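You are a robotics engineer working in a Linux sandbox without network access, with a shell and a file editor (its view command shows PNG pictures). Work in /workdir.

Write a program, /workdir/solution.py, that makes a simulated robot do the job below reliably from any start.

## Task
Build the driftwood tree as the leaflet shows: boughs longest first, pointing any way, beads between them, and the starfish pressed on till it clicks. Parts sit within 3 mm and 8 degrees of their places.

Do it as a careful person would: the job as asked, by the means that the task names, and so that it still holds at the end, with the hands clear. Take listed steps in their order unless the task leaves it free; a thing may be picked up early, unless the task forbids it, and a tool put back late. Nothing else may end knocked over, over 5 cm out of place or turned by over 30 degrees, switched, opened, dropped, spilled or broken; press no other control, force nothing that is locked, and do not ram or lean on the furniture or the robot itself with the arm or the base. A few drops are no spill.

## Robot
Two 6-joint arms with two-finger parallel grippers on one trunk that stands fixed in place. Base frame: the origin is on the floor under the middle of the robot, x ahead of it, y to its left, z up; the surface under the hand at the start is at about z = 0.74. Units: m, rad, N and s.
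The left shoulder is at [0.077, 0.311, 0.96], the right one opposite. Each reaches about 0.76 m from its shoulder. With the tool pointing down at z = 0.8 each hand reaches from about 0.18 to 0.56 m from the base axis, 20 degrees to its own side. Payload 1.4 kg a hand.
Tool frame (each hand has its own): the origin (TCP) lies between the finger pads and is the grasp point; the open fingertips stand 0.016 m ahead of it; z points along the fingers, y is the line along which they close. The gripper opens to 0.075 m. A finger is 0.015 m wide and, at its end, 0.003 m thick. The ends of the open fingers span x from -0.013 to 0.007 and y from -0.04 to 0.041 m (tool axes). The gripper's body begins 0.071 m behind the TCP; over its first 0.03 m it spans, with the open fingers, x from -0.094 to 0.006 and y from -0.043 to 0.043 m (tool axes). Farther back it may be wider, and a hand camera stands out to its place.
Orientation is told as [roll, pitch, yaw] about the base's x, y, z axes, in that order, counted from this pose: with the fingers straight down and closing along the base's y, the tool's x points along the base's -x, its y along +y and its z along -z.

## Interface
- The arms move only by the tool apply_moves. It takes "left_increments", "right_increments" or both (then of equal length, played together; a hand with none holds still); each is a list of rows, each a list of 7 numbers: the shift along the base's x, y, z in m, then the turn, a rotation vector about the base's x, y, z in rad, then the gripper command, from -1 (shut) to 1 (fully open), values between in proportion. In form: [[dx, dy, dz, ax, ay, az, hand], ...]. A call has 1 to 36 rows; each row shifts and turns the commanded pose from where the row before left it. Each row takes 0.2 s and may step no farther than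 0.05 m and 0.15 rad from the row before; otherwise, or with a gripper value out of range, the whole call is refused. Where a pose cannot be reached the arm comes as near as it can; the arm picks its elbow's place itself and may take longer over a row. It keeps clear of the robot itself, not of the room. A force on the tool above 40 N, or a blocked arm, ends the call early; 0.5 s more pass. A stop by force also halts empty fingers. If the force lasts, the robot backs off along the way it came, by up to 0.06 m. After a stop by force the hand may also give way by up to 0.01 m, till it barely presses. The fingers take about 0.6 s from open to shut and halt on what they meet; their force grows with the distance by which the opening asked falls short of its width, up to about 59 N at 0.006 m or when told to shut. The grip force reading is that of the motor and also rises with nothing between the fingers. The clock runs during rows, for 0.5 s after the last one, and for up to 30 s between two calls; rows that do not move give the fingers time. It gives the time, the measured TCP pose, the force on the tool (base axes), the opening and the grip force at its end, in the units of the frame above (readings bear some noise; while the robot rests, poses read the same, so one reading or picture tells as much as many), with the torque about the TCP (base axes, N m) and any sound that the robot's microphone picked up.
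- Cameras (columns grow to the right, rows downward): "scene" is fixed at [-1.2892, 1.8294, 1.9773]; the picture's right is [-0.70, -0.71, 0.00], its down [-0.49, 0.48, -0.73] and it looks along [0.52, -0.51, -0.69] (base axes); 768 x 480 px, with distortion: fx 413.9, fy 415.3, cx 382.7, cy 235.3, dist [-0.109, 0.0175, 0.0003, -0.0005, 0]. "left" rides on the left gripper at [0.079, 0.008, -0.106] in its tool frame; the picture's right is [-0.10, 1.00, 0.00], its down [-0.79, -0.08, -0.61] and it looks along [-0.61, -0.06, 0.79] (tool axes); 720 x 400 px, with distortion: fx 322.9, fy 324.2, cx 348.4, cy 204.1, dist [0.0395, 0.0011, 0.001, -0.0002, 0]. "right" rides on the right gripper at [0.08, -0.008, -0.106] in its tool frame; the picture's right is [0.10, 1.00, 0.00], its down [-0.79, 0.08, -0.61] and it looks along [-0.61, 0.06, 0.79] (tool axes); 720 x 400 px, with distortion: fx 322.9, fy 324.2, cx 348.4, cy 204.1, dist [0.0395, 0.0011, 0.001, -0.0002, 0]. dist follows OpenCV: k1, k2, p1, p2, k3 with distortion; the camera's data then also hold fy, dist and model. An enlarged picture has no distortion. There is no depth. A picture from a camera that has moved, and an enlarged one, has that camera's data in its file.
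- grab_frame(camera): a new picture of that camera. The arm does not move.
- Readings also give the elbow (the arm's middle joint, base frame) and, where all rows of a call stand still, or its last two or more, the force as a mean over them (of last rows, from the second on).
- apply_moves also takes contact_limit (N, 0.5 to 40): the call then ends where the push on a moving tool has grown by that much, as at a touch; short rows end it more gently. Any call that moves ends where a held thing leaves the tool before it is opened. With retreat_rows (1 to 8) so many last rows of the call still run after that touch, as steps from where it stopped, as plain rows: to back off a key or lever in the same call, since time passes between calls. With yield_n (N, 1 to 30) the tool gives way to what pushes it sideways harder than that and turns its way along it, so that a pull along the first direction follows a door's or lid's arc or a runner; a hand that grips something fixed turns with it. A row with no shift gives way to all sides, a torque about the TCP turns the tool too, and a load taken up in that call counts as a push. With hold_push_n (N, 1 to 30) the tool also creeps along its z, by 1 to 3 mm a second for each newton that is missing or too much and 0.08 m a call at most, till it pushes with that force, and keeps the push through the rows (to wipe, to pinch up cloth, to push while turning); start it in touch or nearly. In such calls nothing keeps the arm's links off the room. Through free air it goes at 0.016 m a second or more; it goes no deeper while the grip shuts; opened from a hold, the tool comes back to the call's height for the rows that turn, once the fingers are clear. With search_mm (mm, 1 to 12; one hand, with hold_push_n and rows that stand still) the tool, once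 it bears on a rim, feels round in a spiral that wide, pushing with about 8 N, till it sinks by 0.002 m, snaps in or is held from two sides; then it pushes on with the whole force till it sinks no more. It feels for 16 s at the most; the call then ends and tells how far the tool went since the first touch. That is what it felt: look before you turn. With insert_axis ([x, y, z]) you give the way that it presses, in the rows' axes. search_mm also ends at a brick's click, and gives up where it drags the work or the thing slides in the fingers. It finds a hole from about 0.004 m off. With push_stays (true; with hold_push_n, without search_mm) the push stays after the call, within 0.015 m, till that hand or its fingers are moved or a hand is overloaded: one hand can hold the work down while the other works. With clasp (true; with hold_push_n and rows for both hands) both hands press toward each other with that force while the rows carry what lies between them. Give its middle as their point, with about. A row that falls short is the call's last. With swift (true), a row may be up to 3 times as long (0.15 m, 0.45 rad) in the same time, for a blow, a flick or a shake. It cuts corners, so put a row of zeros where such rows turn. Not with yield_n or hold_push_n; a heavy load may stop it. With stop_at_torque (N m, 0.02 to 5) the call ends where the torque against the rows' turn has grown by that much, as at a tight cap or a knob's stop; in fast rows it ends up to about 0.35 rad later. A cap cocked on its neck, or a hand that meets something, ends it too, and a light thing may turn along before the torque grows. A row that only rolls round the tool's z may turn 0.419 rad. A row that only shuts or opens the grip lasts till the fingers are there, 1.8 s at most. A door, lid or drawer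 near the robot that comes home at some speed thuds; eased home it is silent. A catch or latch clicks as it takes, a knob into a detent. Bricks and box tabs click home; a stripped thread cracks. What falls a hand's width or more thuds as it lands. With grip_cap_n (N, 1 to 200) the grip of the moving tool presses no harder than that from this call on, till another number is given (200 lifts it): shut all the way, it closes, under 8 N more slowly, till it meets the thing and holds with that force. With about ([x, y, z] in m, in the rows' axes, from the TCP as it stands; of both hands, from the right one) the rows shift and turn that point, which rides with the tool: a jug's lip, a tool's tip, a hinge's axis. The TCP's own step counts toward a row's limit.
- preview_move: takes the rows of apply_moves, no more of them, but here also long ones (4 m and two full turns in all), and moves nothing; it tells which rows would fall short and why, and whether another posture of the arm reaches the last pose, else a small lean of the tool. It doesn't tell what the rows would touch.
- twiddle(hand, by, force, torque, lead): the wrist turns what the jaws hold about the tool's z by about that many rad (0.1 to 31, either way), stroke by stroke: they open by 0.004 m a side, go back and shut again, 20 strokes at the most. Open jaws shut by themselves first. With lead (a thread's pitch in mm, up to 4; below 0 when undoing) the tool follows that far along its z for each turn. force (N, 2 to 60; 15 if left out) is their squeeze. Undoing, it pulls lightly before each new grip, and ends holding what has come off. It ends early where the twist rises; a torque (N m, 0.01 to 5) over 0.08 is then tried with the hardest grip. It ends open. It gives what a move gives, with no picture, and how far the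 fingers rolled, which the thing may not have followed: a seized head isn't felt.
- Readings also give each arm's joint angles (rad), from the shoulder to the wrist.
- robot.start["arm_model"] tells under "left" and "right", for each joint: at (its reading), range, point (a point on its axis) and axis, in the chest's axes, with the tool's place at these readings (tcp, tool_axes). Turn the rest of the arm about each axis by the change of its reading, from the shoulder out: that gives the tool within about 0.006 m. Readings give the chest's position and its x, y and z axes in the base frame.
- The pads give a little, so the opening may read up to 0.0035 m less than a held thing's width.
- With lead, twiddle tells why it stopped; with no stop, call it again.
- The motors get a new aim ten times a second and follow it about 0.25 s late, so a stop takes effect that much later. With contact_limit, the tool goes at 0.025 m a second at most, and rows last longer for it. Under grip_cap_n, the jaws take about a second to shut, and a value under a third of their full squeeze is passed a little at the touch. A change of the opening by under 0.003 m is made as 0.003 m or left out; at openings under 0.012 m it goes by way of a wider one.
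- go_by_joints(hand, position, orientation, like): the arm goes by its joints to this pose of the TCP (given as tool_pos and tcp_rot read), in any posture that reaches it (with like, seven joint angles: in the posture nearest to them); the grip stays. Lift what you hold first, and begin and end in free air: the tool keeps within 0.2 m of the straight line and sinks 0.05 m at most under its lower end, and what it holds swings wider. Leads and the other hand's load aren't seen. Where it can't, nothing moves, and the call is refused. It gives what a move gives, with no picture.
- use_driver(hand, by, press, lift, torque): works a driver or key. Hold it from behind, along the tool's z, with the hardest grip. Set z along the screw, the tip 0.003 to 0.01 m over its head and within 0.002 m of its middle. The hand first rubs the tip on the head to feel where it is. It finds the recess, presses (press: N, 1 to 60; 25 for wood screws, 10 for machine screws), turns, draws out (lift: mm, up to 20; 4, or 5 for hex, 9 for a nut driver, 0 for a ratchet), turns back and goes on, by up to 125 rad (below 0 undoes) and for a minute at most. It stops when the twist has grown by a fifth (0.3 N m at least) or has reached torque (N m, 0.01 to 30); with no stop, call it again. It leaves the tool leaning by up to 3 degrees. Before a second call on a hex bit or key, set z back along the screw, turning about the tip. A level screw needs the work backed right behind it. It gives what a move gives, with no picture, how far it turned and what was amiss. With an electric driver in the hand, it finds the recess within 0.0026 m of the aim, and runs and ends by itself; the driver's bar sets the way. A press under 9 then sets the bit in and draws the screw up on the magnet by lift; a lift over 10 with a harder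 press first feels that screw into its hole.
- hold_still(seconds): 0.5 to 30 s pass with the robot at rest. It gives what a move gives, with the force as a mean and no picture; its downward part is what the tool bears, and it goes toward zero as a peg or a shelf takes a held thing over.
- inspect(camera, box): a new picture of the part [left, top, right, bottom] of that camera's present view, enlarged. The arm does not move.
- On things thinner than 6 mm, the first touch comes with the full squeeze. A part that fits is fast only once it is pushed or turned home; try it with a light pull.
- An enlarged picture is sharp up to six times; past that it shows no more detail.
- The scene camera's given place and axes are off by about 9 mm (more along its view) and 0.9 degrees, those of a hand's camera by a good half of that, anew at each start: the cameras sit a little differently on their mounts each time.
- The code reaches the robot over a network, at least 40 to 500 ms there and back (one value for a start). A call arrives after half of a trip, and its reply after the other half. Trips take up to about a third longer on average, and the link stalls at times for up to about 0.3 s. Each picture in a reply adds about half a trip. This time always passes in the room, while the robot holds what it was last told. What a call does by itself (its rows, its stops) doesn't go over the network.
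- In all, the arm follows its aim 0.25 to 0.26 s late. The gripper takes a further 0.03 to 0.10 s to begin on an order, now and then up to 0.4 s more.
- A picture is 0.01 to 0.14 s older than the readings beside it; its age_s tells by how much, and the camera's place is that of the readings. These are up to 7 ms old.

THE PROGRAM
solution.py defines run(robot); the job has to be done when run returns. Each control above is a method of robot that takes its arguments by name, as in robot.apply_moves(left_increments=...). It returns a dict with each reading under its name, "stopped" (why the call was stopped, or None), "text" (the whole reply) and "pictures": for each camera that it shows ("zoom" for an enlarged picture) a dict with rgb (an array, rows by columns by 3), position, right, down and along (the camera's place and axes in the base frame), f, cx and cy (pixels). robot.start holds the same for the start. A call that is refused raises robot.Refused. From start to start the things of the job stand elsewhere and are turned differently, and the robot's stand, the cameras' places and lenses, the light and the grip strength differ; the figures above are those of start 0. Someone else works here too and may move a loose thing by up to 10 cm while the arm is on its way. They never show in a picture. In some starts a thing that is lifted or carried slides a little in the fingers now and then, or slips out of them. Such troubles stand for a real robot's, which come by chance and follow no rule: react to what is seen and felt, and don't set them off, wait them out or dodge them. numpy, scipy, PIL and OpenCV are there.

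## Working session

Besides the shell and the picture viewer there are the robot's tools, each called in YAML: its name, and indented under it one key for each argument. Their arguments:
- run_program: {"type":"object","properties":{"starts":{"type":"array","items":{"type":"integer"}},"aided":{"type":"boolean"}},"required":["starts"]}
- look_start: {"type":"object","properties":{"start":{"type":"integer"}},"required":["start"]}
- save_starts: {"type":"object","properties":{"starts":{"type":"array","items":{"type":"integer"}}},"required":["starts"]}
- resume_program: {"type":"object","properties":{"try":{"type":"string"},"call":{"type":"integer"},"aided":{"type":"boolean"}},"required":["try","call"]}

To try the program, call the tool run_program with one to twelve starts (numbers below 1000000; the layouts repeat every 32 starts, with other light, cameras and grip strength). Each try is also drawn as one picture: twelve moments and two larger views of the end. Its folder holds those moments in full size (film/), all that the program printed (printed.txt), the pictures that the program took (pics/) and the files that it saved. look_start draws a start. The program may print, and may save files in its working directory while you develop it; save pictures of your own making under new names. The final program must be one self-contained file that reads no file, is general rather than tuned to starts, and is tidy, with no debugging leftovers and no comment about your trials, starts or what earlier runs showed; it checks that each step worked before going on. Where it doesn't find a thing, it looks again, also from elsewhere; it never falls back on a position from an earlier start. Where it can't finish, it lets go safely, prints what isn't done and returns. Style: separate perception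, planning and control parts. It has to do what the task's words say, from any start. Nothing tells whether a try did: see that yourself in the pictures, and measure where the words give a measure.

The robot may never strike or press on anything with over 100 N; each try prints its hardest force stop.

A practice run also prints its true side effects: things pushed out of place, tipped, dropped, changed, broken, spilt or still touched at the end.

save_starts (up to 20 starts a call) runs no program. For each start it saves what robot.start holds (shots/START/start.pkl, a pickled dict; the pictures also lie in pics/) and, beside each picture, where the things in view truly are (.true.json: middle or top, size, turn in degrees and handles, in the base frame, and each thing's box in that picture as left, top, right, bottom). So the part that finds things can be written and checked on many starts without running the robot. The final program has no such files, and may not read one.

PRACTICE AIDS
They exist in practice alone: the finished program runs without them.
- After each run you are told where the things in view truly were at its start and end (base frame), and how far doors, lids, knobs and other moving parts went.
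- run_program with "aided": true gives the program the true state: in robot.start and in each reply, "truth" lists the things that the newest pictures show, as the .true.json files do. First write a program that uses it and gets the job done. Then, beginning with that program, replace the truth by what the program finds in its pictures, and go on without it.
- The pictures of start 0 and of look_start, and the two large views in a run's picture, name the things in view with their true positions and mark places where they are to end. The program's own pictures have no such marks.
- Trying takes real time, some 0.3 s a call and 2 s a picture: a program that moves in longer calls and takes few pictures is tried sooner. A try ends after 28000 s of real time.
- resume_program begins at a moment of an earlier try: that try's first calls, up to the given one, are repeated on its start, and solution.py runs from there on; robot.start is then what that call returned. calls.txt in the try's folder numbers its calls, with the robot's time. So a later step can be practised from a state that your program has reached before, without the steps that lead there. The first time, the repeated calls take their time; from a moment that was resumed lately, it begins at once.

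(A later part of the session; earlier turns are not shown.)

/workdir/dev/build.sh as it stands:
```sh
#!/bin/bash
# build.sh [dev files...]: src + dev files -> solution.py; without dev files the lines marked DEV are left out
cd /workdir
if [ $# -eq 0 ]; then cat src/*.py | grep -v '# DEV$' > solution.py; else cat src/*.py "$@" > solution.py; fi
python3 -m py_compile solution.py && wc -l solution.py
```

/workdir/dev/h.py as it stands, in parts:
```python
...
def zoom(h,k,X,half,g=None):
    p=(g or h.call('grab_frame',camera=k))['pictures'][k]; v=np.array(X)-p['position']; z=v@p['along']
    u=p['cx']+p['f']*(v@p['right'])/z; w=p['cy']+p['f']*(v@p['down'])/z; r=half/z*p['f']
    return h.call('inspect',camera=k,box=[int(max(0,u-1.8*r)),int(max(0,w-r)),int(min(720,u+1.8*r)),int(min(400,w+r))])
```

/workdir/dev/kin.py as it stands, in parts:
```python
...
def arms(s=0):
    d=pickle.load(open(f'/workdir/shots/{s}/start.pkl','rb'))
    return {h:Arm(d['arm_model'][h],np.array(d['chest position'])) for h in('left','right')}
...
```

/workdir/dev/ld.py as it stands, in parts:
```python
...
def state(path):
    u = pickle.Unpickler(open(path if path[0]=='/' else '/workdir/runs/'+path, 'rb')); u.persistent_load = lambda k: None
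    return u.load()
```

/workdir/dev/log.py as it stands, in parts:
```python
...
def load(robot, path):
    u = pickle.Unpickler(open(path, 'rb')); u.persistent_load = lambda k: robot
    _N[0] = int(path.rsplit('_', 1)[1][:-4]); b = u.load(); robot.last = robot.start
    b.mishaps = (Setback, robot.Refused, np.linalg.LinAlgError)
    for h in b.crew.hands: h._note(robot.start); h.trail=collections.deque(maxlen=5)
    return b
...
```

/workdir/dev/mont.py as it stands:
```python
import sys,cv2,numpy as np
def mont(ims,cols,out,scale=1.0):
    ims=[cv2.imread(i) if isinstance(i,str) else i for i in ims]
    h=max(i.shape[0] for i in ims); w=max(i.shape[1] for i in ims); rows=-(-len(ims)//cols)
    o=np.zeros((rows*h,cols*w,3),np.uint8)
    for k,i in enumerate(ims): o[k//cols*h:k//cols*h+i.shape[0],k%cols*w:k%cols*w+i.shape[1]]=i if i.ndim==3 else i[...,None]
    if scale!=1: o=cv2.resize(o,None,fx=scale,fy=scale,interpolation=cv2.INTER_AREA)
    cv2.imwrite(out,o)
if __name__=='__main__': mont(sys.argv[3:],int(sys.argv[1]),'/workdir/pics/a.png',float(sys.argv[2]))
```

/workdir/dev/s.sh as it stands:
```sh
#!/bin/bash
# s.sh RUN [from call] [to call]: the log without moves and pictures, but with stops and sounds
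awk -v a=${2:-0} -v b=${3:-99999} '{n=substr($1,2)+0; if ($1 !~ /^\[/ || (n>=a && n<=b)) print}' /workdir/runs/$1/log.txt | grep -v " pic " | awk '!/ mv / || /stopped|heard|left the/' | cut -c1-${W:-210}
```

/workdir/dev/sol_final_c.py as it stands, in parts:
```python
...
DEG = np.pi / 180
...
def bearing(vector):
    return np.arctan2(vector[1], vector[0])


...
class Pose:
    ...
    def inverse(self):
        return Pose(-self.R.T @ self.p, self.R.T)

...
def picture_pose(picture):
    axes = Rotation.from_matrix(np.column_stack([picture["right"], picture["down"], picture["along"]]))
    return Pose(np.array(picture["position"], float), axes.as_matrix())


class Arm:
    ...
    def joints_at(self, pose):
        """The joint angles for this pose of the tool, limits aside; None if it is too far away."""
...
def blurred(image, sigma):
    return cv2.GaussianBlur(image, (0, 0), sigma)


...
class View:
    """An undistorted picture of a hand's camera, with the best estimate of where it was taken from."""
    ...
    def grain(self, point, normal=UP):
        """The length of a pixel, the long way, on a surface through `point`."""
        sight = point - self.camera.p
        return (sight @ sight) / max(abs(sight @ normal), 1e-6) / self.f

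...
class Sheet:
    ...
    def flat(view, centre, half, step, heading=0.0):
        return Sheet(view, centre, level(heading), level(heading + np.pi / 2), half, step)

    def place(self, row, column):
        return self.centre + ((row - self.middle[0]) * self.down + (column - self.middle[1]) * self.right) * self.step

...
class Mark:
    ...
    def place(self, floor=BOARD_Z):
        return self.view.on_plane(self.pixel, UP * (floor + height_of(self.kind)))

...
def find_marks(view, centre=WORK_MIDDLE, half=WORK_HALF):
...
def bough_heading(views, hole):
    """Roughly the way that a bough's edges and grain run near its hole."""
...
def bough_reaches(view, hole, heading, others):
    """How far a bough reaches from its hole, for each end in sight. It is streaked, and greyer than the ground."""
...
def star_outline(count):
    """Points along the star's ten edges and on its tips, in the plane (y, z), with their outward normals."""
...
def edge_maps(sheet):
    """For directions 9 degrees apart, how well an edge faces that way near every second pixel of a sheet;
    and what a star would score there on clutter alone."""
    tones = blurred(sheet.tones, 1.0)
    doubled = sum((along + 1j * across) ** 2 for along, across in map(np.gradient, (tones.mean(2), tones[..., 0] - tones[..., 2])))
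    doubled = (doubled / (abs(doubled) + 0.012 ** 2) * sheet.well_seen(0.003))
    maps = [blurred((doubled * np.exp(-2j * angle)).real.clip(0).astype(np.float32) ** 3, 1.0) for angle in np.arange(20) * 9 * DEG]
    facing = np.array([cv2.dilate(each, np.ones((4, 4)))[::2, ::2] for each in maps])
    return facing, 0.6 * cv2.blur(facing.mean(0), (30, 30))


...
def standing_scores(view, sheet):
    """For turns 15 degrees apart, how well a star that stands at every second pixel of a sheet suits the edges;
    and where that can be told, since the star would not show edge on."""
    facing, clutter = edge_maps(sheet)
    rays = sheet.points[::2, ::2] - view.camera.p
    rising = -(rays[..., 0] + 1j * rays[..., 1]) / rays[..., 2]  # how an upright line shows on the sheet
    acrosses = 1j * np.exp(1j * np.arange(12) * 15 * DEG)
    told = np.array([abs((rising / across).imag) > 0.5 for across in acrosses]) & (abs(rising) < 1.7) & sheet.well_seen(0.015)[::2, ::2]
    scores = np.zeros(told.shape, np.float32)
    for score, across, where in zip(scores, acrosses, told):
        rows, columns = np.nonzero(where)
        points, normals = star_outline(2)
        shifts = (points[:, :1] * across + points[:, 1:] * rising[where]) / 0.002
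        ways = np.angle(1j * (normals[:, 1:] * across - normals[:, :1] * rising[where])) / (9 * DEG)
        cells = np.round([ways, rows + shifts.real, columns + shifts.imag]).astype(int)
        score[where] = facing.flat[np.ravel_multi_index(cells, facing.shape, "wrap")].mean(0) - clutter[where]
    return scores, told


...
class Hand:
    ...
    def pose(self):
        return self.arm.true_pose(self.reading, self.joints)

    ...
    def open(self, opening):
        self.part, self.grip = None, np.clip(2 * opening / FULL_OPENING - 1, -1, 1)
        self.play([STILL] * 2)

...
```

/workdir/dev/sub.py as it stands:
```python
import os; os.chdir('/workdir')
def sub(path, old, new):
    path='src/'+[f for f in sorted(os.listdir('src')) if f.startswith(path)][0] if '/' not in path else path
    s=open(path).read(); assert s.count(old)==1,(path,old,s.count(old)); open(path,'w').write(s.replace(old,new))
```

```bash
cd /workdir; cat > /tmp/e.py <<'E'
exec(open('/workdir/dev/sub.py').read())
sub('b_w','''    maps = [blurred((doubled * np.exp(-2j * angle)).real.clip(0).astype(np.float32) ** 3, 1.0) for angle in np.arange(20) * 9 * DEG]
    facing = np.array([cv2.dilate(each, np.ones((4, 4)))[::2, ::2] for each in maps])
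''','''    maps = (blurred((doubled * np.exp(-2j * angle)).real.clip(0).astype(np.float32) ** 3, 1.0) for angle in np.arange(20) * 9 * DEG)
    facing = np.array([cv2.dilate(each, np.ones((4, 4)))[::2, ::2].copy() for each in maps])
''')
sub('b_w','''    scores = np.zeros(told.shape, np.float32)
    for score, across, where in zip(scores, acrosses, told):
        rows, columns = np.nonzero(where)
        points, normals = star_outline(2)
        shifts = (points[:, :1] * across + points[:, 1:] * rising[where]) / 0.002
        ways = np.angle(1j * (normals[:, 1:] * across - normals[:, :1] * rising[where])) / (9 * DEG)
        cells = np.round([ways, rows + shifts.real, columns + shifts.imag]).astype(int)
        score[where] = facing.flat[np.ravel_multi_index(cells, facing.shape, "wrap")].mean(0) - clutter[where]
''','''    scores, (points, normals) = np.zeros(told.shape, np.float32), star_outline(2)
    for score, across, where in zip(scores, acrosses, told):
        (rows, columns), up, total = np.nonzero(where), rising[where], 0.0
        for point, normal in zip(points, normals):
            shift = (point[0] * across + point[1] * up) / 0.002
            way = np.angle(1j * (normal[1] * across - normal[0] * up)) / (9 * DEG)
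            cells = np.round([way, rows + shift.real, columns + shift.imag]).astype(int)
            total = total + facing.flat[np.ravel_multi_index(cells, facing.shape, "wrap")]
        score[where] = total / len(points) - clutter[where]
''')
E
python3 /tmp/e.py; python3 dev/t70.py
```

```text
imports (94, 94)
26 (122, 122)
marks peak MB 98 (127, 223) 0.2s
stone peak MB 15 (144, 223) 0.4s
lying peak MB 101 (212, 292) 8.9s
standing peak MB 135 (250, 330) 13.9s
find peak MB 135 (212, 330) 23.2s
[0.4764 0.0646 0.7557]
```

```bash
cd /workdir; python3 - <<'E'
import json,glob,os,numpy as np
F=sorted(glob.glob('/workdir/runs/063_start131/pics/*zoom.json'),key=lambda f:int(os.path.basename(f).split('_')[0]))
out=[]
for f in F:
    n=int(os.path.basename(f).split('_')[0])
    if n<200 or n>420: continue
    d=json.load(open(f)); R=np.array([d['right'],d['down'],d['along']]); p=np.array(d['position'])
    r=np.array([(360-d['cx'])/d['f'],(200-d['cy'])/d['f'],1])@R; q=p+r*(.76-p[2])/r[2]
    out.append('%d(%.2f,%.2f f%d)'%(n,q[0],q[1],d['f']))
print(' '.join(out))
E
```

```text
203(0.59,0.20 f1027) 206(0.45,0.32 f689) 208(0.46,0.32 f1005) 220(0.58,-0.40 f1253) 222(0.05,-0.21 f1503) 225(0.05,-0.21 f1486) 227(0.57,-0.38 f1252) 236(0.61,0.21 f1028) 240(0.50,0.35 f472) 242(0.48,0.39 f1439) 252(0.54,0.41 f392) 254(0.61,0.34 f370) 256(0.53,0.45 f463) 259(0.51,0.32 f450) 261(0.57,0.38 f358) 263(0.62,0.31 f364) 268(0.48,0.34 f712) 270(0.48,0.35 f643) 274(0.55,0.37 f392) 276(0.51,0.41 f654) 278(0.51,0.39 f700) 280(0.53,0.42 f709) 283(0.53,0.40 f693) 285(0.53,0.41 f700) 289(0.50,0.38 f1145) 291(0.50,0.38 f1145) 296(0.53,0.43 f396) 298(0.49,0.20 f592) 300(0.69,0.42 f437) 302(1.01,0.23 f1941) 304(0.90,0.25 f1943) 306(0.58,0.34 f369) 308(0.37,0.44 f411) 310(0.58,0.39 f364) 312(0.68,0.21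 f448) 315(0.49,0.20 f694) 317(0.49,0.62 f458) 319(0.72,0.38 f373) 322(0.37,0.18 f437) 324(0.52,0.39 f463) 326(0.43,0.41 f349) 328(0.63,0.61 f553) 330(0.53,0.44 f459) 333(0.66,0.18 f462) 335(1.02,0.29 f1942) 337(1.01,0.27 f1942) 339(0.35,0.62 f457) 341(0.53,0.25 f508) 343(0.58,0.61 f359) 346(0.51,0.03 f456) 349(0.67,0.44 f461) 352(0.32,0.32 f359) 355(0.77,0.03 f346) 358(0.38,0.43 f462) 361(0.79,0.60 f337) 364(0.36,0.02 f460) 367(0.80,0.22 f342) 369(0.37,0.63 f398) 371(0.47,-0.09 f466) 373(0.54,0.62 f440) 375(0.52,0.06 f458) 377(0.53,0.25 f668) 380(0.52,0.25 f716) 383(0.48,0.25 f1244) 385(0.48,0.25 f1268) 387(0.67,-0.09 f389) 389(0.45,0.25 f356) 391(0.67,0.06 f460) 393(0.33,-0.10 f453) 395(0.70,0.61 f464) 397(0.35,0.12 f379) 399(0.51,-0.28 f392) 402(0.35,0.70 f351) 405(0.54,-0.19 f426) 407(0.69,-0.28 f359) 409(0.59,0.04 f388) 411(0.63,-0.11 f511) 413(0.36,-0.28 f387) 415(0.72,0.06 f411) 417(0.35,-0.24 f363) 419(0.50,-0.48 f421)
```

```bash
cd /workdir; python3 dev/mont.py 4 .6 $(for n in 240 242 252 254 256 259 261 263 268 270 274 276 278 280 283 285 289 291 296 306; do echo runs/063_start131/pics/${n}_zoom.png; done)
```

```text
(no output)
```

View /workdir/pics/a.png

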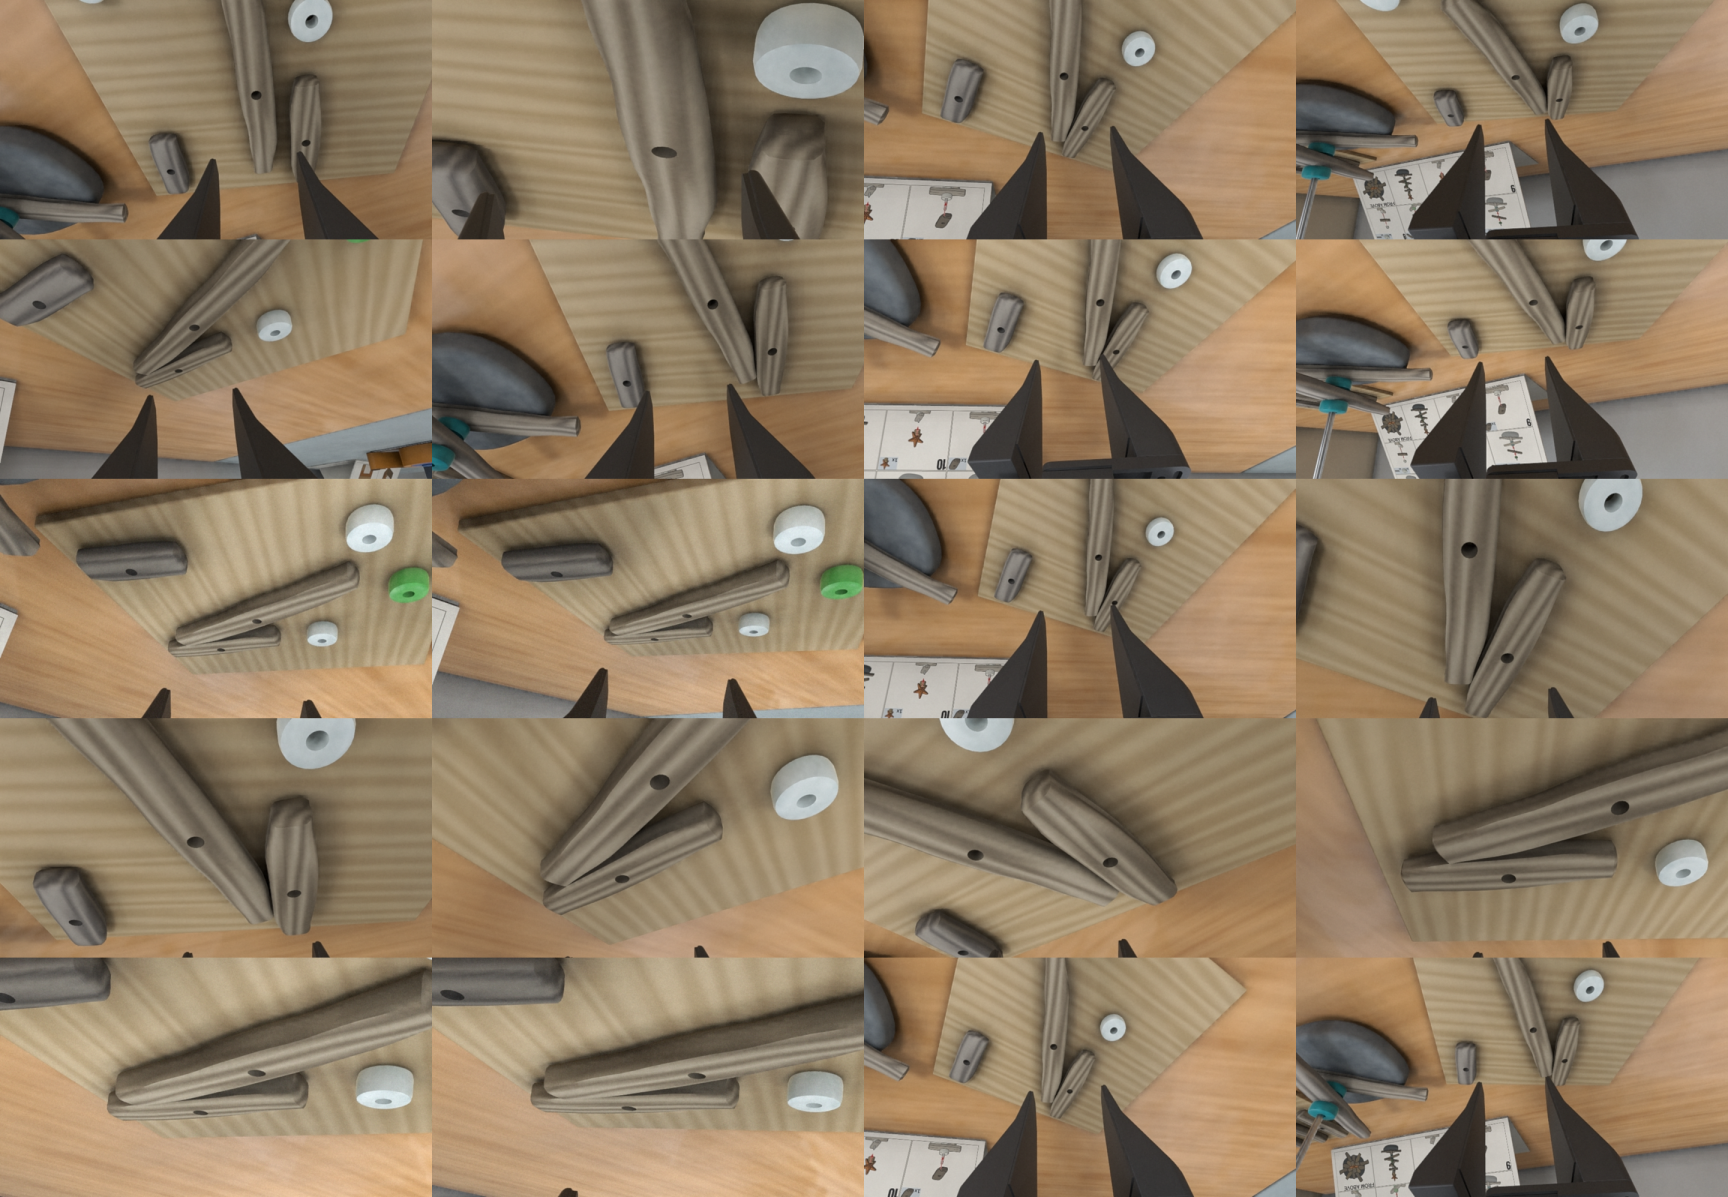

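```bash
cd /workdir; cat dev/fake.py; cat dev/log.py | head -90; dev/build.sh dev/fake.py dev/log.py
```

```text
def fake_tree(b):
    for k in range(15):
        p=Part(ORDER[k],None,length=BOUGH_LENGTHS[k//2] if k%2==0 else .03); p.pose=Pose(b.bench.rod(b.bench.seat+p.height),turn(UP*(-.4+.8*(k%3==0)))); b.bench.tree.append(p)
def st():
    for t in _V[-1]['truth'] or []:
        if 'star' in t['name'] or 'stand' in t['name']: L('   truth',t['name'][:5],t['centre'],t['yaw'],t['tilt'])
def pose_s(p): return '%s z%s x%s'%(p.p.round(4),p.R[:,2].round(3),p.R[:,0].round(2))


# ---- development tail ----
import pickle, sys, time, traceback
np.set_printoptions(linewidth=220, suppress=True, precision=4)
_V = []; _LOG = open('log.txt', 'w'); _N = [0]; _T0 = time.process_time()
def L(*a): print('[%d]' % _N[0], *a, file=_LOG, flush=True)
def _who(k=2):
    f = sys._getframe(k); o = []
    while f and len(o) < 5:
        if f.f_code.co_name not in ('<listcomp>', '<genexpr>', '<lambda>'): o.append(f.f_code.co_name)
        f = f.f_back
    return o
class _Rec:
    def __init__(s, r): s.r = r; s.start = r.start; s.Refused = r.Refused; s.last = None
    def __getattr__(s, n):
        def f(**kw):
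            r = getattr(s.r, n)(**kw); _N[0] += 1; s.last = r
            if n == 'apply_moves':
                k = 'left' if 'left_increments' in kw else 'right'; rows = np.array(kw[k + '_increments'])
                odd = [l[:170] for l in r['text'].split('\n') if not l.startswith(('stops so far', 'clock', 'left_', 'right_', 'chest', 'left joints', 'right joints', 'truth')) and l.strip()]
                L(' mv', k[0], len(rows), '/'.join(w for w in _who() if w not in ('play', 'follow', 'move'))[:40], 'd', (rows[:, :3].sum(0) * 1e3).round(1), 'p', r[k + '_tool_pos'], 'F', r[k + '_contact_force'], 'w', r[k + '_gripper_width'], r[k + '_gripper_force'], *odd)
            return r
        return f
_look = Hand.look
def _lk(self, points=None):
    v = _look(self, points); r = self.robot.last; v.n = len(_V)
    _V.append(dict(side=self.side, who=_who(), call=_N[0], pic={a: b for a, b in r['pictures']['zoom'].items() if a != 'rgb'}, joints=v.joints, opening=v.opening, errors=self.arm.errors.copy(), arm=self.arm, truth=r.get('truth'), points=points))
    L(' pic', v.n, self.side[0], '/'.join(_who()[:3]))
    return v
Hand.look = _lk
import types
_m = types.ModuleType('sol'); sys.modules['sol'] = _m
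for _k, _v in list(globals().items()):
    if isinstance(_v, type) and _v.__module__ == Pose.__module__ and _v is not Pose: _v.__module__ = 'sol'; setattr(_m, _k, _v)
Pose.__module__ = 'sol'; _m.Pose = Pose
class _P(pickle.Pickler):
    def persistent_id(s, o): return 'robot' if isinstance(o, _Rec) else None
def save(b):
    m = b.mishaps; b.mishaps = None
    with open('state_%d.pkl' % _N[0], 'wb') as f: _P(f).dump(b)
    b.mishaps = m
    L('saved', _N[0])
def load(robot, path):
    u = pickle.Unpickler(open(path, 'rb')); u.persistent_load = lambda k: robot
    _N[0] = int(path.rsplit('_', 1)[1][:-4]); b = u.load(); robot.last = robot.start
    b.mishaps = (Setback, robot.Refused, np.linalg.LinAlgError)
    for h in b.crew.hands: h._note(robot.start); h.trail=collections.deque(maxlen=5)
    return b
def inventory(b):
    L('tip', b.bench.tip)
    for p in b.bench.parts: L('  ', p.kind, p.pose.p, '%.0f' % (bearing(p.pose.R[:, 0]) / DEG), 'floor %.4f' % p.floor, len(p.marks), '%.3f' % p.length, (np.array(p.reaches) * 2e3).round())
_run = globals().get('run')
def run(robot):
    rec = _Rec(robot); extra = {}
    try: (globals().get('dev_run') or _run)(rec)
    except Exception: L(traceback.format_exc()); print(traceback.format_exc()[-700:])
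    st = dict(robot.start); st['pictures'] = {k: {a: (b if a != 'rgb' else np.zeros(b.shape[:2] + (0,))) for a, b in v.items()} for k, v in st.get('pictures', {}).items()}
    pickle.dump(dict(start=st, views=_V), open('log.pkl', 'wb')); L('cpu', time.process_time() - _T0)
def tr():
    T = _V[-1]['truth'] or []
    L('   truth', *[(t['name'].split()[-1], t['centre'], t['yaw'], t['tilt']) for t in T if t['centre'][2] > 0.765 and (t['centre'][2] >= max(u['centre'][2] for u in T if 'stand' not in u['name']) or 'stand' in t['name'] and t['tilt'])])
2413 solution.py
```

run_program:
  starts: [131]
  aided: true

```text
start 131: the program ran to its end; ended at 1728 s after 644 calls; force stops 0; side effects: none; picture: runs/064_start131/film.png
truly, at the start (base frame, m): driftwood bough middle [0.498, -0.188, 0.755], turned 3.0 degrees; teal glass bead middle [0.432, 0.313, 0.754], turned -111.0 degrees; driftwood bough middle [0.499, 0.474, 0.755], turned -23.0 degrees; teal glass bead middle [0.423, -0.131, 0.754], turned -89.0 degrees; driftwood bough middle [0.483, 0.356, 0.755], turned -20.0 degrees; teal glass bead middle [0.394, 0.452, 0.754], turned -111.0 degrees; driftwood bough middle [0.533, -0.072, 0.755], turned 3.0 degrees; green glass bead middle [0.412, -0.073, 0.754], turned -89.0 degrees; driftwood bough middle [0.543, -0.129, 0.755], turned -1.0 degrees; green glass bead middle [0.37, 0.399, 0.754], turned -111.0 degrees; driftwood bough middle [0.529, 0.4, 0.755], turned -20.0 degrees; white glass bead middle [0.445, 0.432, 0.754], turned -111.0 degrees; driftwood bough middle [0.558, -0.013, 0.755], turned 3.0 degrees; white glass bead middle [0.371, 0.336, 0.754], turned -111.0 degrees; driftwood bough middle [0.504, 0.285,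 0.755], turned -23.0 degrees; starfish topper middle [0.357, 0.01, 0.748], turned -165.0 degrees
truly, at the end (base frame, m): driftwood bough middle [0.458, 0.145, 0.777], turned 52.0 degrees; teal glass bead middle [0.458, 0.144, 0.816], turned -134.0 degrees; driftwood bough middle [0.458, 0.145, 0.803], turned -22.0 degrees; teal glass bead middle [0.458, 0.145, 0.841], turned -57.0 degrees; driftwood bough middle [0.459, 0.145, 0.829], turned -23.0 degrees; teal glass bead middle [0.458, 0.145, 0.79], turned -157.0 degrees; driftwood bough middle [0.458, 0.145, 0.854], turned -25.0 degrees; green glass bead middle [0.458, 0.145, 0.893], turned -64.0 degrees; driftwood bough middle [0.459, 0.146, 0.88], turned -22.0 degrees; green glass bead middle [0.459, 0.145, 0.867], turned -149.0 degrees; driftwood bough middle [0.459, 0.145, 0.906], turned -19.0 degrees; white glass bead middle [0.458, 0.145, 0.945], turned -154.0 degrees; driftwood bough middle [0.458, 0.145, 0.932], turned -19.0 degrees; white glass bead middle [0.458, 0.146, 0.919], turned -130.0 degrees; driftwood bough middle [0.458, 0.144, 0.958], turned -19.0 degrees; starfish topper middle [0.458, 0.146, 1.003], turned -101.0 degrees
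With 13 parts on the rod: the white is not where it was.
With 15 parts on the rod: the star has slipped out of the right hand.
With 15 parts on the rod: the star has slipped out of the left hand.
The tree is built, and the starfish has clicked home.
```

```bash
cd /workdir; ls runs/064_start131/*.pkl; cat > dev/t71.py <<'E'
exec(open('/workdir/dev/ld.py').read())
import json
def L(*a): pass
def picview(run,n,arms,side=None,opening=.075):
    f='/workdir/runs/%s/pics/%03d_zoom'%(run,n); d=json.load(open(f+'.json')); d['rgb']=cv2.imread(f+'.png')[...,::-1].copy()
    arm=arms[side]; j=arm.joints_at(picture_pose(d)@arm.told_mount.inverse()); v=View(d,arm,j,opening); v.n=n; return v
b=state(glob.glob('/workdir/runs/064_start131/state_*.pkl')[0]); arms={a.side:a for a in b.crew.arms}; bench=b.bench
def inv():
    for p in bench.parts:
        if p.kind=='bough' and p.pose.p[1]>.2: print('    ',p.pose.p.round(3),'%.0f'%(bearing(p.pose.R[:,0])/DEG),'floor %.4f'%p.floor,p.certain,len(p.marks),'%.3f'%p.length,(np.array(p.reaches)*2e3).round())
if __name__=='__main__':
  inv()
  for n,s in [(n,'left') for n in (240,242,252,254,256,259,261,263)]+[(268,'right'),(270,'right')]+[(n,'left') for n in (274,276,278,280,283,285)]+[(289,'right'),(291,'right')]+[(n,'left') for n in (296,306,308,310,324,326,330)]:
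    try: v=picview('063_start131',n,arms,s,.045 if n<300 else .045)
    except Exception as e: print(n,e); continue
    o=[]
    for m in find_marks(v,np.array([.48,.37,0]),(.14,.14)):
        p=m.place()
        if np.hypot(*(p[:2]-[.5,.385]))<.05:
            h=bough_heading([v],p); o.append('%s %s hd%.0f %s'%(m.kind,p[:2].round(3),h/DEG,(np.array(bough_reaches(v,p,h,[]))*2e3).round()))
    print(n,s[0],'%.1f'%(v.grain(np.array([.473,.377,.762]))*1e3),' | '.join(o))
E
python3 dev/t71.py
```

```text
runs/064_start131/log.pkl
runs/064_start131/state_67.pkl
     [0.474 0.352 0.762] -22 floor 0.7480 True 11 0.162 [159. 156. 159. 160. 162. 161. 166. 159. 159. 155. 173. 155. 159. 153. 159. 159. 161.]
     [0.491 0.469 0.762] -26 floor 0.7480 True 9 0.181 [177. 179. 173. 177. 181. 175.]
     [0.495 0.281 0.762] -27 floor 0.7480 True 10 0.067 [71. 61. 83. 79. 76. 63. 72. 65. 71. 61. 74. 59. 77.]
     [0.521 0.395 0.762] -22 floor 0.7480 True 9 0.105 [ 97. 107. 101. 110.  97. 112.  99. 105.  97. 105.]
240 l 0.5 bough [0.463 0.381] hd-25 [157.] | None [0.509 0.385] hd-24 [85.] | bough [0.521 0.396] hd-23 [101.]
242 l 0.4 bough [0.464 0.381] hd-21 []
252 l 0.6 bough [0.464 0.372] hd-2 [] | bough [0.521 0.398] hd-11 [69. 68.] | None [0.525 0.383] hd-8 [65. 97.] | None [0.549 0.376] hd-12 [162.]
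254 l 1.0 None [0.46 0.41] hd-6 [227.] | bough [0.464 0.373] hd-5 [143.] | None [0.495 0.39 ] hd-12 [95. 41.] | bough [0.521 0.399] hd-12 [80.]
256 l 0.8 bough [0.464 0.372] hd-0 [179. 108.] | bough [0.52  0.397] hd-9 [65. 84.]
259 l 0.5 bough [0.464 0.373] hd-3 [] | None [0.498 0.39 ] hd-11 [109.] | bough [0.521 0.399] hd-10 [55. 75.] | None [0.526 0.385] hd-9 [87.] | None [0.548 0.378] hd-12 [133.]
261 l 0.7 bough [0.465 0.374] hd-2 [] | None [0.492 0.389] hd-8 [46.] | None [0.517 0.387] hd-4 [77.] | bough [0.521 0.4  ] hd-7 [66.] | None [0.549 0.378] hd-5 []
263 l 0.9 None [0.46  0.408] hd-4 [223.] | bough [0.464 0.373] hd-4 [141.] | None [0.495 0.39 ] hd-11 [97. 43.] | None [0.52  0.386] hd-10 [103.  65.] | bough [0.521 0.399] hd-11 [80.]
268 r 1.0 bough [0.464 0.372] hd1 [179.  89.] | bough [0.52  0.396] hd-8 [69. 87.]
270 r 1.2 bough [0.463 0.372] hd1 [173.  91.] | None [0.485 0.388] hd-2 [89. 47.] | None [0.522 0.399] hd-8 [67. 86.] | None [0.543 0.364] hd20 [165.]
274 l 0.7 bough [0.465 0.372] hd-3 [149.] | None [0.494 0.387] hd-10 [121.  51.] | None [0.523 0.384] hd-6 [98.]
276 l 0.3 bough [0.465 0.374] hd-2 [] | bough [0.522 0.4  ] hd-11 [73. 68.] | None [0.527 0.385] hd-9 [86.] | None [0.549 0.379] hd-12 [137.]
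278 l 0.4 None [0.461 0.411] hd-5 [225.] | bough [0.464 0.373] hd-0 [155.] | None [0.493 0.391] hd-12 [99. 40.] | bough [0.521 0.399] hd-12 [83.]
280 l 0.4 bough [0.464 0.372] hd-2 [171.] | None [0.481 0.387] hd-5 [157.] | None [0.523 0.384] hd-6 [91. 96.] | bough [0.521 0.398] hd-10 [69.]
283 l 0.4 bough [0.464 0.374] hd3 [207.] | None [0.47  0.423] hd-6 [165.] | bough [0.521 0.4  ] hd-14 [ 93. 109.]
285 l 0.4 bough [0.465 0.373] hd-0 [207.] | None [0.486 0.387] hd-8 [161.] | bough [0.522 0.398] hd-10 [ 95. 101.]
289 r 0.7 None [0.455 0.386] hd9 [153.] | None [0.467 0.375] hd3 [173.  91.] | None [0.523 0.4  ] hd-8 [71. 85.] | None [0.541 0.362] hd20 [161.]
291 r 0.8 None [0.469 0.375] hd1 [175.  91.] | None [0.526 0.399] hd-8 [75. 85.] | None [0.54  0.355] hd29 [63.]
296 l 0.8 bough [0.465 0.372] hd-2 [] | None [0.501 0.388] hd-11 [109.  58.] | bough [0.522 0.398] hd-11 [75. 73.] | None [0.526 0.383] hd-9 [61. 91.]
306 l 0.9 None [0.464 0.406] hd-2 [215.  84.] | bough [0.464 0.373] hd-2 [] | None [0.499 0.389] hd-10 [49.] | None [0.523 0.385] hd-9 [70.] | bough [0.521 0.399] hd-10 [77.]
308 l 1.4 None [0.461 0.406] hd1 []
310 l 1.0 None [0.463 0.406] hd-3 [217.] | bough [0.464 0.371] hd-2 [151. 165.] | None [0.494 0.388] hd-11 [105.  44.] | None [0.506 0.386] hd-11 [125.] | bough [0.521 0.397] hd-11 [63. 83.] | None [0.527 0.382] hd-11 [81. 74.]
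324 l 0.9 bough [0.464 0.374] hd-0 [121.] | None [0.523 0.402] hd-9 [71. 72.] | None [0.549 0.376] hd-4 []
326 l 2.2 None [0.457 0.407] hd2 [217.] | None [0.469 0.373] hd-2 [161. 176.] | None [0.526 0.384] hd-10 [97. 84.] | bough [0.522 0.398] hd-12 [55. 49.]
330 l 0.8 bough [0.465 0.372] hd-1 [193. 152.] | None [0.486 0.387] hd-6 [147.] | bough [0.522 0.398] hd-9 [69.] | None [0.527 0.384] hd-6 [ 83. 116.]
```

```bash
cd /workdir; cat src/f_moves.py; dev/s.sh 064_start131 | grep -i -E "SETBACK|plan 15|stopped|hint|lean|left the" | cut -c1-230 | tail -40
```

```text
# ======================================================================================
# Planning: grasps, and ways down the rod
# ======================================================================================

APPROACH = 0.06  # how far above its grasp a hand takes its last look
FLOOR_GAP = 0.0018
HOVER = 0.011  # the gap between a part and the rod's tip while they are lined up
ENTRY = 0.018  # how far a part goes down from the tip to be safely on the rod
STAR_SEAT = 0.015  # how deep the rod goes into the socket before it is pressed
STAR_SLOPE = 14 * DEG  # the steepest line along which the fingers close on the starfish, for the lower one must clear the table
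STRADDLE = 0.026  # the opening with which the fingers pass on both sides of the starfish's top arm


@dataclass
class Plan:
    part: Part
    arm: Arm
    grasp: Pose  # the tool's pose in the part's frame
    goal: Pose  # the part's pose on the rod or, if it has to be laid down first, on the table
    on_rod: bool


def approach_opening(part):
    return 0.062 if part.is_lying_star else 0.044


def star_grasp(part, pitch, sense=1):
    """The fingers close on the ends of the two lower arms. With sense 1 the socket is on the camera's side."""
    axes = turn([0, pitch * sense, 0]) @ np.array([[0, 0, -1], [0, -sense, 0], [-sense, 0, 0.0]])
    slope = np.arcsin(part.pose.R[2] @ axes[:, 1])
    axes = axes @ turn([slope - np.clip(slope, -STAR_SLOPE, STAR_SLOPE), 0, 0])
    grasp = Pose.placing(np.array([-0.002, 0, FINGERTIP[2] - 0.009]), STAR_GRIP, axes)
    tips = (part.pose @ grasp) @ np.array([[x, y, FINGERTIP[2]] for x in (-0.006, 0.006) for y in (-0.028, 0.028)])
    return grasp.shifted(-axes[:, 2] * max(part.floor + FLOOR_GAP / 3 - tips[:, 2].min(), 0))


def star_arm_grasp(part, spin, pitch):
    """The fingers come from the end of the starfish's top arm, or of the one that is `spin` from it, and close on it."""
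    place = part.pose @ (turn([spin, 0, 0]) @ UP * 0.0245)
    place[2] = part.floor + FLOOR_GAP / 2 + FINGERTIP[0] * np.sin(pitch)
    return part.pose.inverse() @ Pose.placing(FINGERTIP * [0, 0, 1], place, tool_axes(bearing(part.pose.p - place), pitch))


def edge_grasp(part, heading, offset, pitch, roll=0.0):
    """The fingertips stand on both sides of a bead, a bough or a standing socket, `offset` short of its hole."""
    height = FLOOR_GAP + abs(np.sin(roll)) * (approach_opening(part) - 0.008) / 2
    return Pose.placing(FINGERTIP, -level(heading) * offset + UP * (height - part.height), tool_axes(heading, pitch, roll))


def square_grasps(part, arm):
    """The tool's poses in the part's frame with which it can be put on the rod, each with a cost."""
    if part.is_lying_star:
        return [(abs(pitch + 4) / 15, star_grasp(part, pitch * DEG)) for pitch in (0, -8, -16, 8, 16, 24)]
    rise = UP * 0.003 * part.is_standing_star
    if part.is_standing_star:  # the fingers pass before and behind its arms
        ways = [(abs(swing) / 10, (heading + swing) * DEG, 0.002) for heading in (90, -90) for swing in (0, 10, -10)]
    elif part.kind == "bough":
        ways = [(offset / 0.025, heading, offset) for heading in (0, np.pi)
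                for offset in (0.004, 0.02, 0.032, 0.043, 0.054, 0.064) if offset < part.length / 2 - 0.017]
    else:
        ahead = bearing(part.pose.p - arm.shoulder) - bearing(part.pose.R[:, 0])
        ways = [(abs(swing) / 30, ahead + swing * DEG, 0.001) for swing in range(-75, 76, 15)]
    return [(cost + abs(pitch - 37) / 8, edge_grasp(part, heading, offset, pitch * DEG).shifted(rise))
            for cost, heading, offset in ways for pitch in (37, 41, 32, 26, 18, 8)]


def firm_grasps(part, arm):
    """Those, and the starfish taken at a slant or the other way round, which only serves to lay it down elsewhere."""
    ways = [(pitch, -1) for pitch in (0, -12, 12, -24, 24)] + [(36, 1), (48, 1)] if part.is_lying_star else []
    return square_grasps(part, arm) + [(3 + abs(pitch) / 15, star_grasp(part, pitch * DEG, sense)) for pitch, sense in ways]


def all_grasps(part, arm):
    """Those, and makeshift ones for parts that cannot be taken in any other way."""
    more = []
    if part.is_lying_star:
        more = [star_arm_grasp(part, spin * DEG, pitch * DEG) for pitch in (20, 0, 37) for spin in (72, -72, 0)]
    elif part.kind == "bough":
        offsets = np.clip([0, 1, -1] * np.array(part.length / 2 - 0.012), -0.03, 0.064)
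        more = [edge_grasp(part, heading, offset, pitch * DEG, roll * DEG)
                for offset in offsets for pitch in (32, 18, 0) for heading in (0, np.pi) for roll in (0, 12, -12)]
    return firm_grasps(part, arm) + [(8 + rank / 100, grasp) for rank, grasp in enumerate(more)]


def is_free(shape, pose, blocks, margin=0.006):
    return (shape.arm.slack(pose) > 3 * DEG and clearance(shape.at(pose, shape.body), blocks) > margin
            and clearance(shape.at(pose, shape.fingers), blocks) > -0.0005 and shape.clears_trunk(pose))


def facing(tool):
    """The heading along which a hand looks."""
    return bearing(np.cross(tool.R[:, 1], UP))


def before_grasp(tool):
    return tool.shifted(UP * APPROACH - level(facing(tool)) * 0.015)


def can_reach(arm, part, pose, grasp, blocks):
    """Whether the hand can come down on this grasp of a part that lies at `pose`, and has not failed there twice."""
    shape, tool = Shape(arm, approach_opening(part) + 0.002), pose @ grasp
    failures = sum(by is arm and tool.is_near(failed, 0.012, 12 * DEG) for by, failed in part.failures)
    return failures < 2 and all(is_free(shape, each, blocks) for each in (tool, before_grasp(tool), tool.shifted(UP * 0.025)))


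def free_fall(arm, part, grasp, goal, bench, blocks):
    """How far above its seat a part has to be let go, because the gripper's body comes down on the rod."""
    shape = Shape(arm, 2 * BEAD_RADIUS + 0.012)
    start = bench.tip[2] + 2 * HOVER + part.height - goal.p[2]
    lowest = np.inf
    for rise in np.linspace(start, 0, int(start / 0.006) + 2):
        if not is_free(shape, (goal @ grasp).shifted(UP * rise), blocks, 0.008):
            break
        lowest = rise
    return lowest


def righted(arm, axes, held, mouth, bench):
    """Tool axes near these with which a part that is `held` so goes on the rod as upright as the arm can manage."""
    lean = np.cross(axes @ held.R[:, 2], UP)
    for share in (1.0, 0.7, 0.4) if np.linalg.norm(lean) > 2.5 * DEG else ():
        tool = Pose.placing(mouth, bench.tip, turn(lean * share) @ axes)
        if all(is_free(Shape(arm, 0.04), tool.shifted(UP * rise), bench.blocks(), 0.004) for rise in (HOVER, -ENTRY)):
            return tool.R
    return axes


def grasp_options(arms, part, bench, grasps):
    """The arms and grasps that might take a part, the easiest first."""
    options = []
    for arm in arms:
        stretch = sum(np.linalg.norm((place - arm.shoulder)[:2]) for place in (part.pose.p, bench.tip))
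        if np.linalg.norm((part.pose.p - arm.shoulder)[:2]) < 0.76:
            options += [(stretch / 0.1 + cost, arm, grasp) for cost, grasp in grasps(part, arm)]
    return [option[1:] for option in sorted(options, key=lambda option: option[0])]


def takers(arms, part, bench, blocks, grasps=all_grasps):
    return ((arm, grasp) for arm, grasp in grasp_options(arms, part, bench, grasps) if can_reach(arm, part, part.pose, grasp, blocks))


def seats(arm, part, grasp, bench):
    """The part's poses on the rod, the easiest first."""
    height = bench.tip[2] - STAR_SEAT if part.kind == "star" else bench.seat + 0.003
    ahead = bearing(bench.tip - arm.shoulder) - facing(grasp)
    return [Pose(bench.rod(height + part.height), turn(UP * (ahead + swing * DEG))) for swing in (0, -12, 12, -24, 24, -36, 36)]


def can_watch(arms, arm, tool, bench):
    """Whether the other hand can look from enough sides at what this one holds over the rod."""
    blocks = bench.blocks(rod_margin=0.02) + Shape(arm, 0.03).blocks(tool, 0.05)
    return len(watch_posts(arms[1 - arms.index(arm)], bench.tip, blocks)) >= 6


def plan_mounting(arms, part, bench, blocks):
    """A plan by which one hand takes the part as it lies and leaves it on the rod."""
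    fall = max(bench.tip[2] - 0.08 - bench.seat, 0) if part.kind in BEAD_COLOURS else 0.0
    leans = (0.0, 4 * DEG) if part.is_lying_star else (0.0,)  # the starfish may have to be righted
    for arm, grasp in takers(arms, part, bench, blocks, square_grasps):
        for goal in seats(arm, part, grasp, bench):
            hover = Pose(bench.tip + UP * (HOVER + part.height), goal.R) @ grasp
            is_clear = all(free_fall(arm, part, grasp, Pose(goal.p, goal.R @ turn([0, lean, 0])), bench, blocks) <= fall for lean in leans)
            if is_clear and can_watch(arms, arm, hover, bench):
                return Plan(part, arm, grasp, goal, True)
    return None


def strays(part):
    """The part as it might lie if it is not quite where it is thought to be."""
    roll = 5 * DEG if part.kind == "star" else 0.0
    return [replace(part, pose=Pose(part.pose.p + [0.005 * sense, 0, 0],
                                    turn(UP * 8 * DEG * sense) @ part.pose.R @ turn(UP * roll * sense)))
            for sense in (1, -1)]


def resting_places(part, bench, blocks):
    """The part as it would lie at free places, new to it, on the bare table before the stand or where a bough has lain.
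    Those that may be close to the edge of a board come last."""
    turns = [0.0] if part.kind in BEAD_COLOURS else np.array([0, -1, 1, -2, 2, -3, 3, -4, 4, -5, 5, 6]) * 30 * DEG
    spots = [(np.array([bench.tip[0] - back, bench.tip[1] + aside, TABLE_Z]), heading, True)
             for heading in turns for back in (0.155, 0.19) for aside in (-0.07, -0.14, 0.0, 0.07, -0.21, 0.14)]
    spots += [(place, heading + flip, False) for place, heading in bench.vacated for flip in (0, np.pi) if part.kind != "star"]
    raised = [each + [0, 0, 0, 0, 0, 0, 0.03 * (each[6] > TABLE_Z)] for each in blocks]
    roomy, tight = [], []
    for place, heading, bare in spots:
        pose = (lying_star(place + UP * 0.008, heading, 14 * DEG) if part.is_lying_star
                else Pose(place + UP * part.height, turn(UP * heading)))
        laid = Part(part.kind, pose, place[2], part.length)
        balls = laid.balls()
        balls = np.column_stack([(pose @ balls[:, :3])[:, :2], np.full(len(balls), BOARD_Z + 0.03), balls[:, 3]])
        fingers = [pose @ (STAR_GRIP + [0, y, 0]) for y in (-0.036, 0.036) if part.is_lying_star]
        back, aside = (bench.tip - np.vstack([balls[:, :3], *fingers]))[:, :2].T
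        room = np.maximum(back - 0.125, 0.08 - abs(aside)).min() if bare else np.inf
        on_table = room > 0 and (back.max() < 0.235 or not bare)
        is_new = not any(pose.is_near(rest, 0.025, 25 * DEG) for rest in part.rests)
        if on_table and is_new and clearance(balls, raised) > 0.018:
            (roomy if room > 0.018 else tight).append(laid)
    return roomy + tight


def plan_relay(arms, part, bench, blocks, planned=(), grasps=all_grasps):
    """A plan by which a hand lays the part down so that it can then be taken to the rod, also past the `planned` blocks."""
    places = resting_places(part, bench, blocks)

    @functools.cache
    def serves(laid):
        return all(plan_mounting(arms, stray, bench, blocks + list(planned)) for stray in strays(laid))

    for arm, grasp in itertools.islice(takers(arms, part, bench, blocks, grasps), 24):
        for laid in places:
            swing = bearing(laid.pose.R[:, 1]) - bearing(part.pose.R[:, 1])
            goal = Pose(np.append(laid.pose.p[:2], part.pose.p[2] - part.floor + laid.floor), turn(UP * swing) @ part.pose.R)
            if can_reach(arm, part, goal.shifted(UP * 0.002), grasp, blocks) and serves(laid):
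                return Plan(part, arm, grasp, goal, False)
    return None


def plan_star_rescue(arms, bench, plan):
    """A plan that takes the starfish aside if the given one, for a bough, would make it harder to take."""
    bough = replace(plan.part, pose=plan.goal).blocks()
    blocks = bench.blocks(without=bench.parts) + list(shrunk(bough, -0.005))
    stars = [part for part in bench.parts if part.kind == "star" and len(part.rests) < 3]
    for star, grasps in itertools.product(stars, (firm_grasps, all_grasps)):
        if all(any(takers(arms, stray, bench, blocks, grasps)) for stray in ([star] if star.rests else strays(star))):
            break
        rescue = plan_relay(arms, star, bench, bench.blocks([star]), shrunk(bough, -0.015), grasps)
        if rescue:
            return rescue
    return None


def plan_clearing(arms, part, bench):
    """A plan that takes aside another part, which keeps the hands from this one."""
    others = sorted((other for other in bench.parts if other is not part), key=lambda other: np.linalg.norm(other.pose.p - part.pose.p))
    for count, other in enumerate(others[:4], 1):
        if any(takers(arms, part, bench, bench.blocks([part, *others[:count]]))):
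            return plan_relay(arms, other, bench, bench.blocks([other]))
    return None


def plan_next(arms, bench):
    """What to do next so as to get the next part on the rod; None if there is no way."""
    wanted = bench.wanted()
    for planner, part in itertools.product((plan_mounting, plan_relay), wanted):
        plan = planner(arms, part, bench, bench.blocks([part]))
        if plan:
            return plan.on_rod and part.kind == "bough" and plan_star_rescue(arms, bench, plan) or plan
    return next(filter(None, (plan_clearing(arms, part, bench) for part in wanted)), None)


def plan_press(arms, star, blocks):
    """An arm, and the pose of its tool in which the fingers lie on the shoulders of the starfish on the rod."""
    for arm in sorted(arms, key=lambda arm: abs(wrap(bearing(star.pose.R[:, 0]) - bearing(star.pose.p - arm.shoulder), np.pi))):
        ahead = bearing(star.pose.p - arm.shoulder)
        heading = ahead + np.clip(wrap(bearing(star.pose.R[:, 0]) - ahead, np.pi), -36 * DEG, 36 * DEG)
        tool = Pose.placing(np.array([FINGERTIP[0], 0, -0.015]), star.pose.p + UP * STAR_SHOULDER, tool_axes(heading, 90 * DEG))
        if all(is_free(Shape(arm, STRADDLE), pose, blocks) for pose in (tool, before_press(tool))):
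            return arm, tool
    raise Setback("no hand can reach the starfish to press it")


def before_press(tool):
    return tool.shifted(UP * 0.012 - tool.R[:, 2] * 0.07)
[67]   hint 0.46 [0.346 0.01  0.754] False fit 0.62 [0.3455 0.0095 0.749 ] [-0.21  0.95 -0.22]
[73]   hint 0.44 [0.3455 0.0115 0.754 ] False fit 0.61 [0.3455 0.011  0.7501] [-0.21  0.93 -0.29]
[456] SETBACK the white is not where it was
[514] plan 15 star 0.030 [0.3455 0.011  0.7501] right True [ 0.0143  0.0002 -0.028 ]
[527]  mv r 36 _send/_travel/reach d [ 89.1 130.7 215.2] p [0.4002, 0.0608, 0.8947] F [-0.7, -1.4, -0.6] w 0.0261 0.0 stopped in row 15 (right hand): the held thing left the tool; the commanded pose is now the 
[528] SETBACK the star has slipped out of the right hand
[533]   hint 0.29 [0.4153 0.0313 0.754 ] False fit 0.41 [0.4176 0.0343 0.7576] [-0.04 -0.92  0.38]
[533]   hint 0.33 [0.4513 0.1433 0.781 ] True fit 0.45 [0.4534 0.1568 0.8001] [ 0. -0.  1.]
[539]   hint 0.25 [0.4734 0.1328 0.781 ] True fit 0.31 [0.4661 0.1412 0.7906] [0. 0. 1.]
[539]   hint 0.28 [0.4734 0.1328 0.781 ] True fit 0.32 [0.4725 0.1381 0.775 ] [ 0. -0.  1.]
[539]   hint 0.28 [0.4734 0.1328 0.781 ] True fit 0.25 [0.4601 0.1324 0.7889] [0. 0. 1.]
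[546]   hint 0.29 [0.4794 0.1368 0.781 ] True fit 0.27 [0.4759 0.1418 0.7868] [0. 0. 1.]
[549]   hint 0.40 [0.562 0.102 0.781] True fit 0.37 [0.5595 0.1107 0.7924] [0. 0. 1.]
[549]   hint 0.39 [0.526 0.126 0.781] True fit -0.09 [0.5192 0.1351 0.7875] [0. 0. 1.]
[549]   hint 0.31 [0.422 0.164 0.781] True fit 0.27 [0.423  0.1533 0.7827] [0. 0. 1.]
[551]   hint 0.45 [0.306 0.102 0.754] False fit 0.59 [0.3106 0.1007 0.7375] [ 0.95  0.19 -0.23]
[551]   hint 0.38 [0.492 0.13  0.781] True fit 0.19 [0.482 0.125 0.788] [0. 0. 1.]
[557]   hint 0.43 [0.3046 0.1047 0.754 ] False fit 0.56 [0.3089 0.1028 0.7453] [ 0.94  0.2  -0.27]
[557] plan 15 star 0.030 [0.3089 0.1028 0.7453] left False [ 0.0073  0.     -0.0302]
[579]   hint 0.43 [0.2554 0.0023 0.754 ] False fit 0.56 [ 0.2588 -0.0016  0.7451] [ 0.96 -0.08 -0.26]
[579] plan 15 star 0.030 [ 0.2588 -0.0016  0.7451] left True [ 0.0091  0.     -0.028 ]
[591]  mv l 14 _send/take d [-0.1  0.4 60.3] p [0.235, -0.0055, 0.8048] F [-1.3, 1.7, 0.2] w 0.0107 0.1 stopped in row 11 (left hand): the held thing left the tool; the commanded pose is now the measured one
[592] SETBACK the star has slipped out of the left hand
[596]   hint 0.41 [0.2534 0.0151 0.754 ] False fit 0.54 [0.2565 0.0113 0.7421] [ 0.99  0.03 -0.14]
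[596]   hint 0.26 [0.3914 0.0311 0.781 ] True fit 0.36 [0.38   0.031  0.7917] [0. 0. 1.]
[596]   hint 0.24 [0.4334 0.0351 0.781 ] True fit 0.35 [0.4332 0.0267 0.7804] [0. 0. 1.]
[602]   hint 0.39 [0.2545 0.0173 0.754 ] False fit 0.52 [0.2558 0.0138 0.7468] [ 0.96  0.01 -0.28]
[602] plan 15 star 0.030 [0.2558 0.0138 0.7468] left True [ 0.007  0.    -0.028]
[617]   lean 0.70 [2.571  4.4148 6.9363] [-4.1654  2.8354]
[624]   lean 0.70 [-0.081  -0.1435 -1.747 ] [ 0.1885 -0.2695]
```

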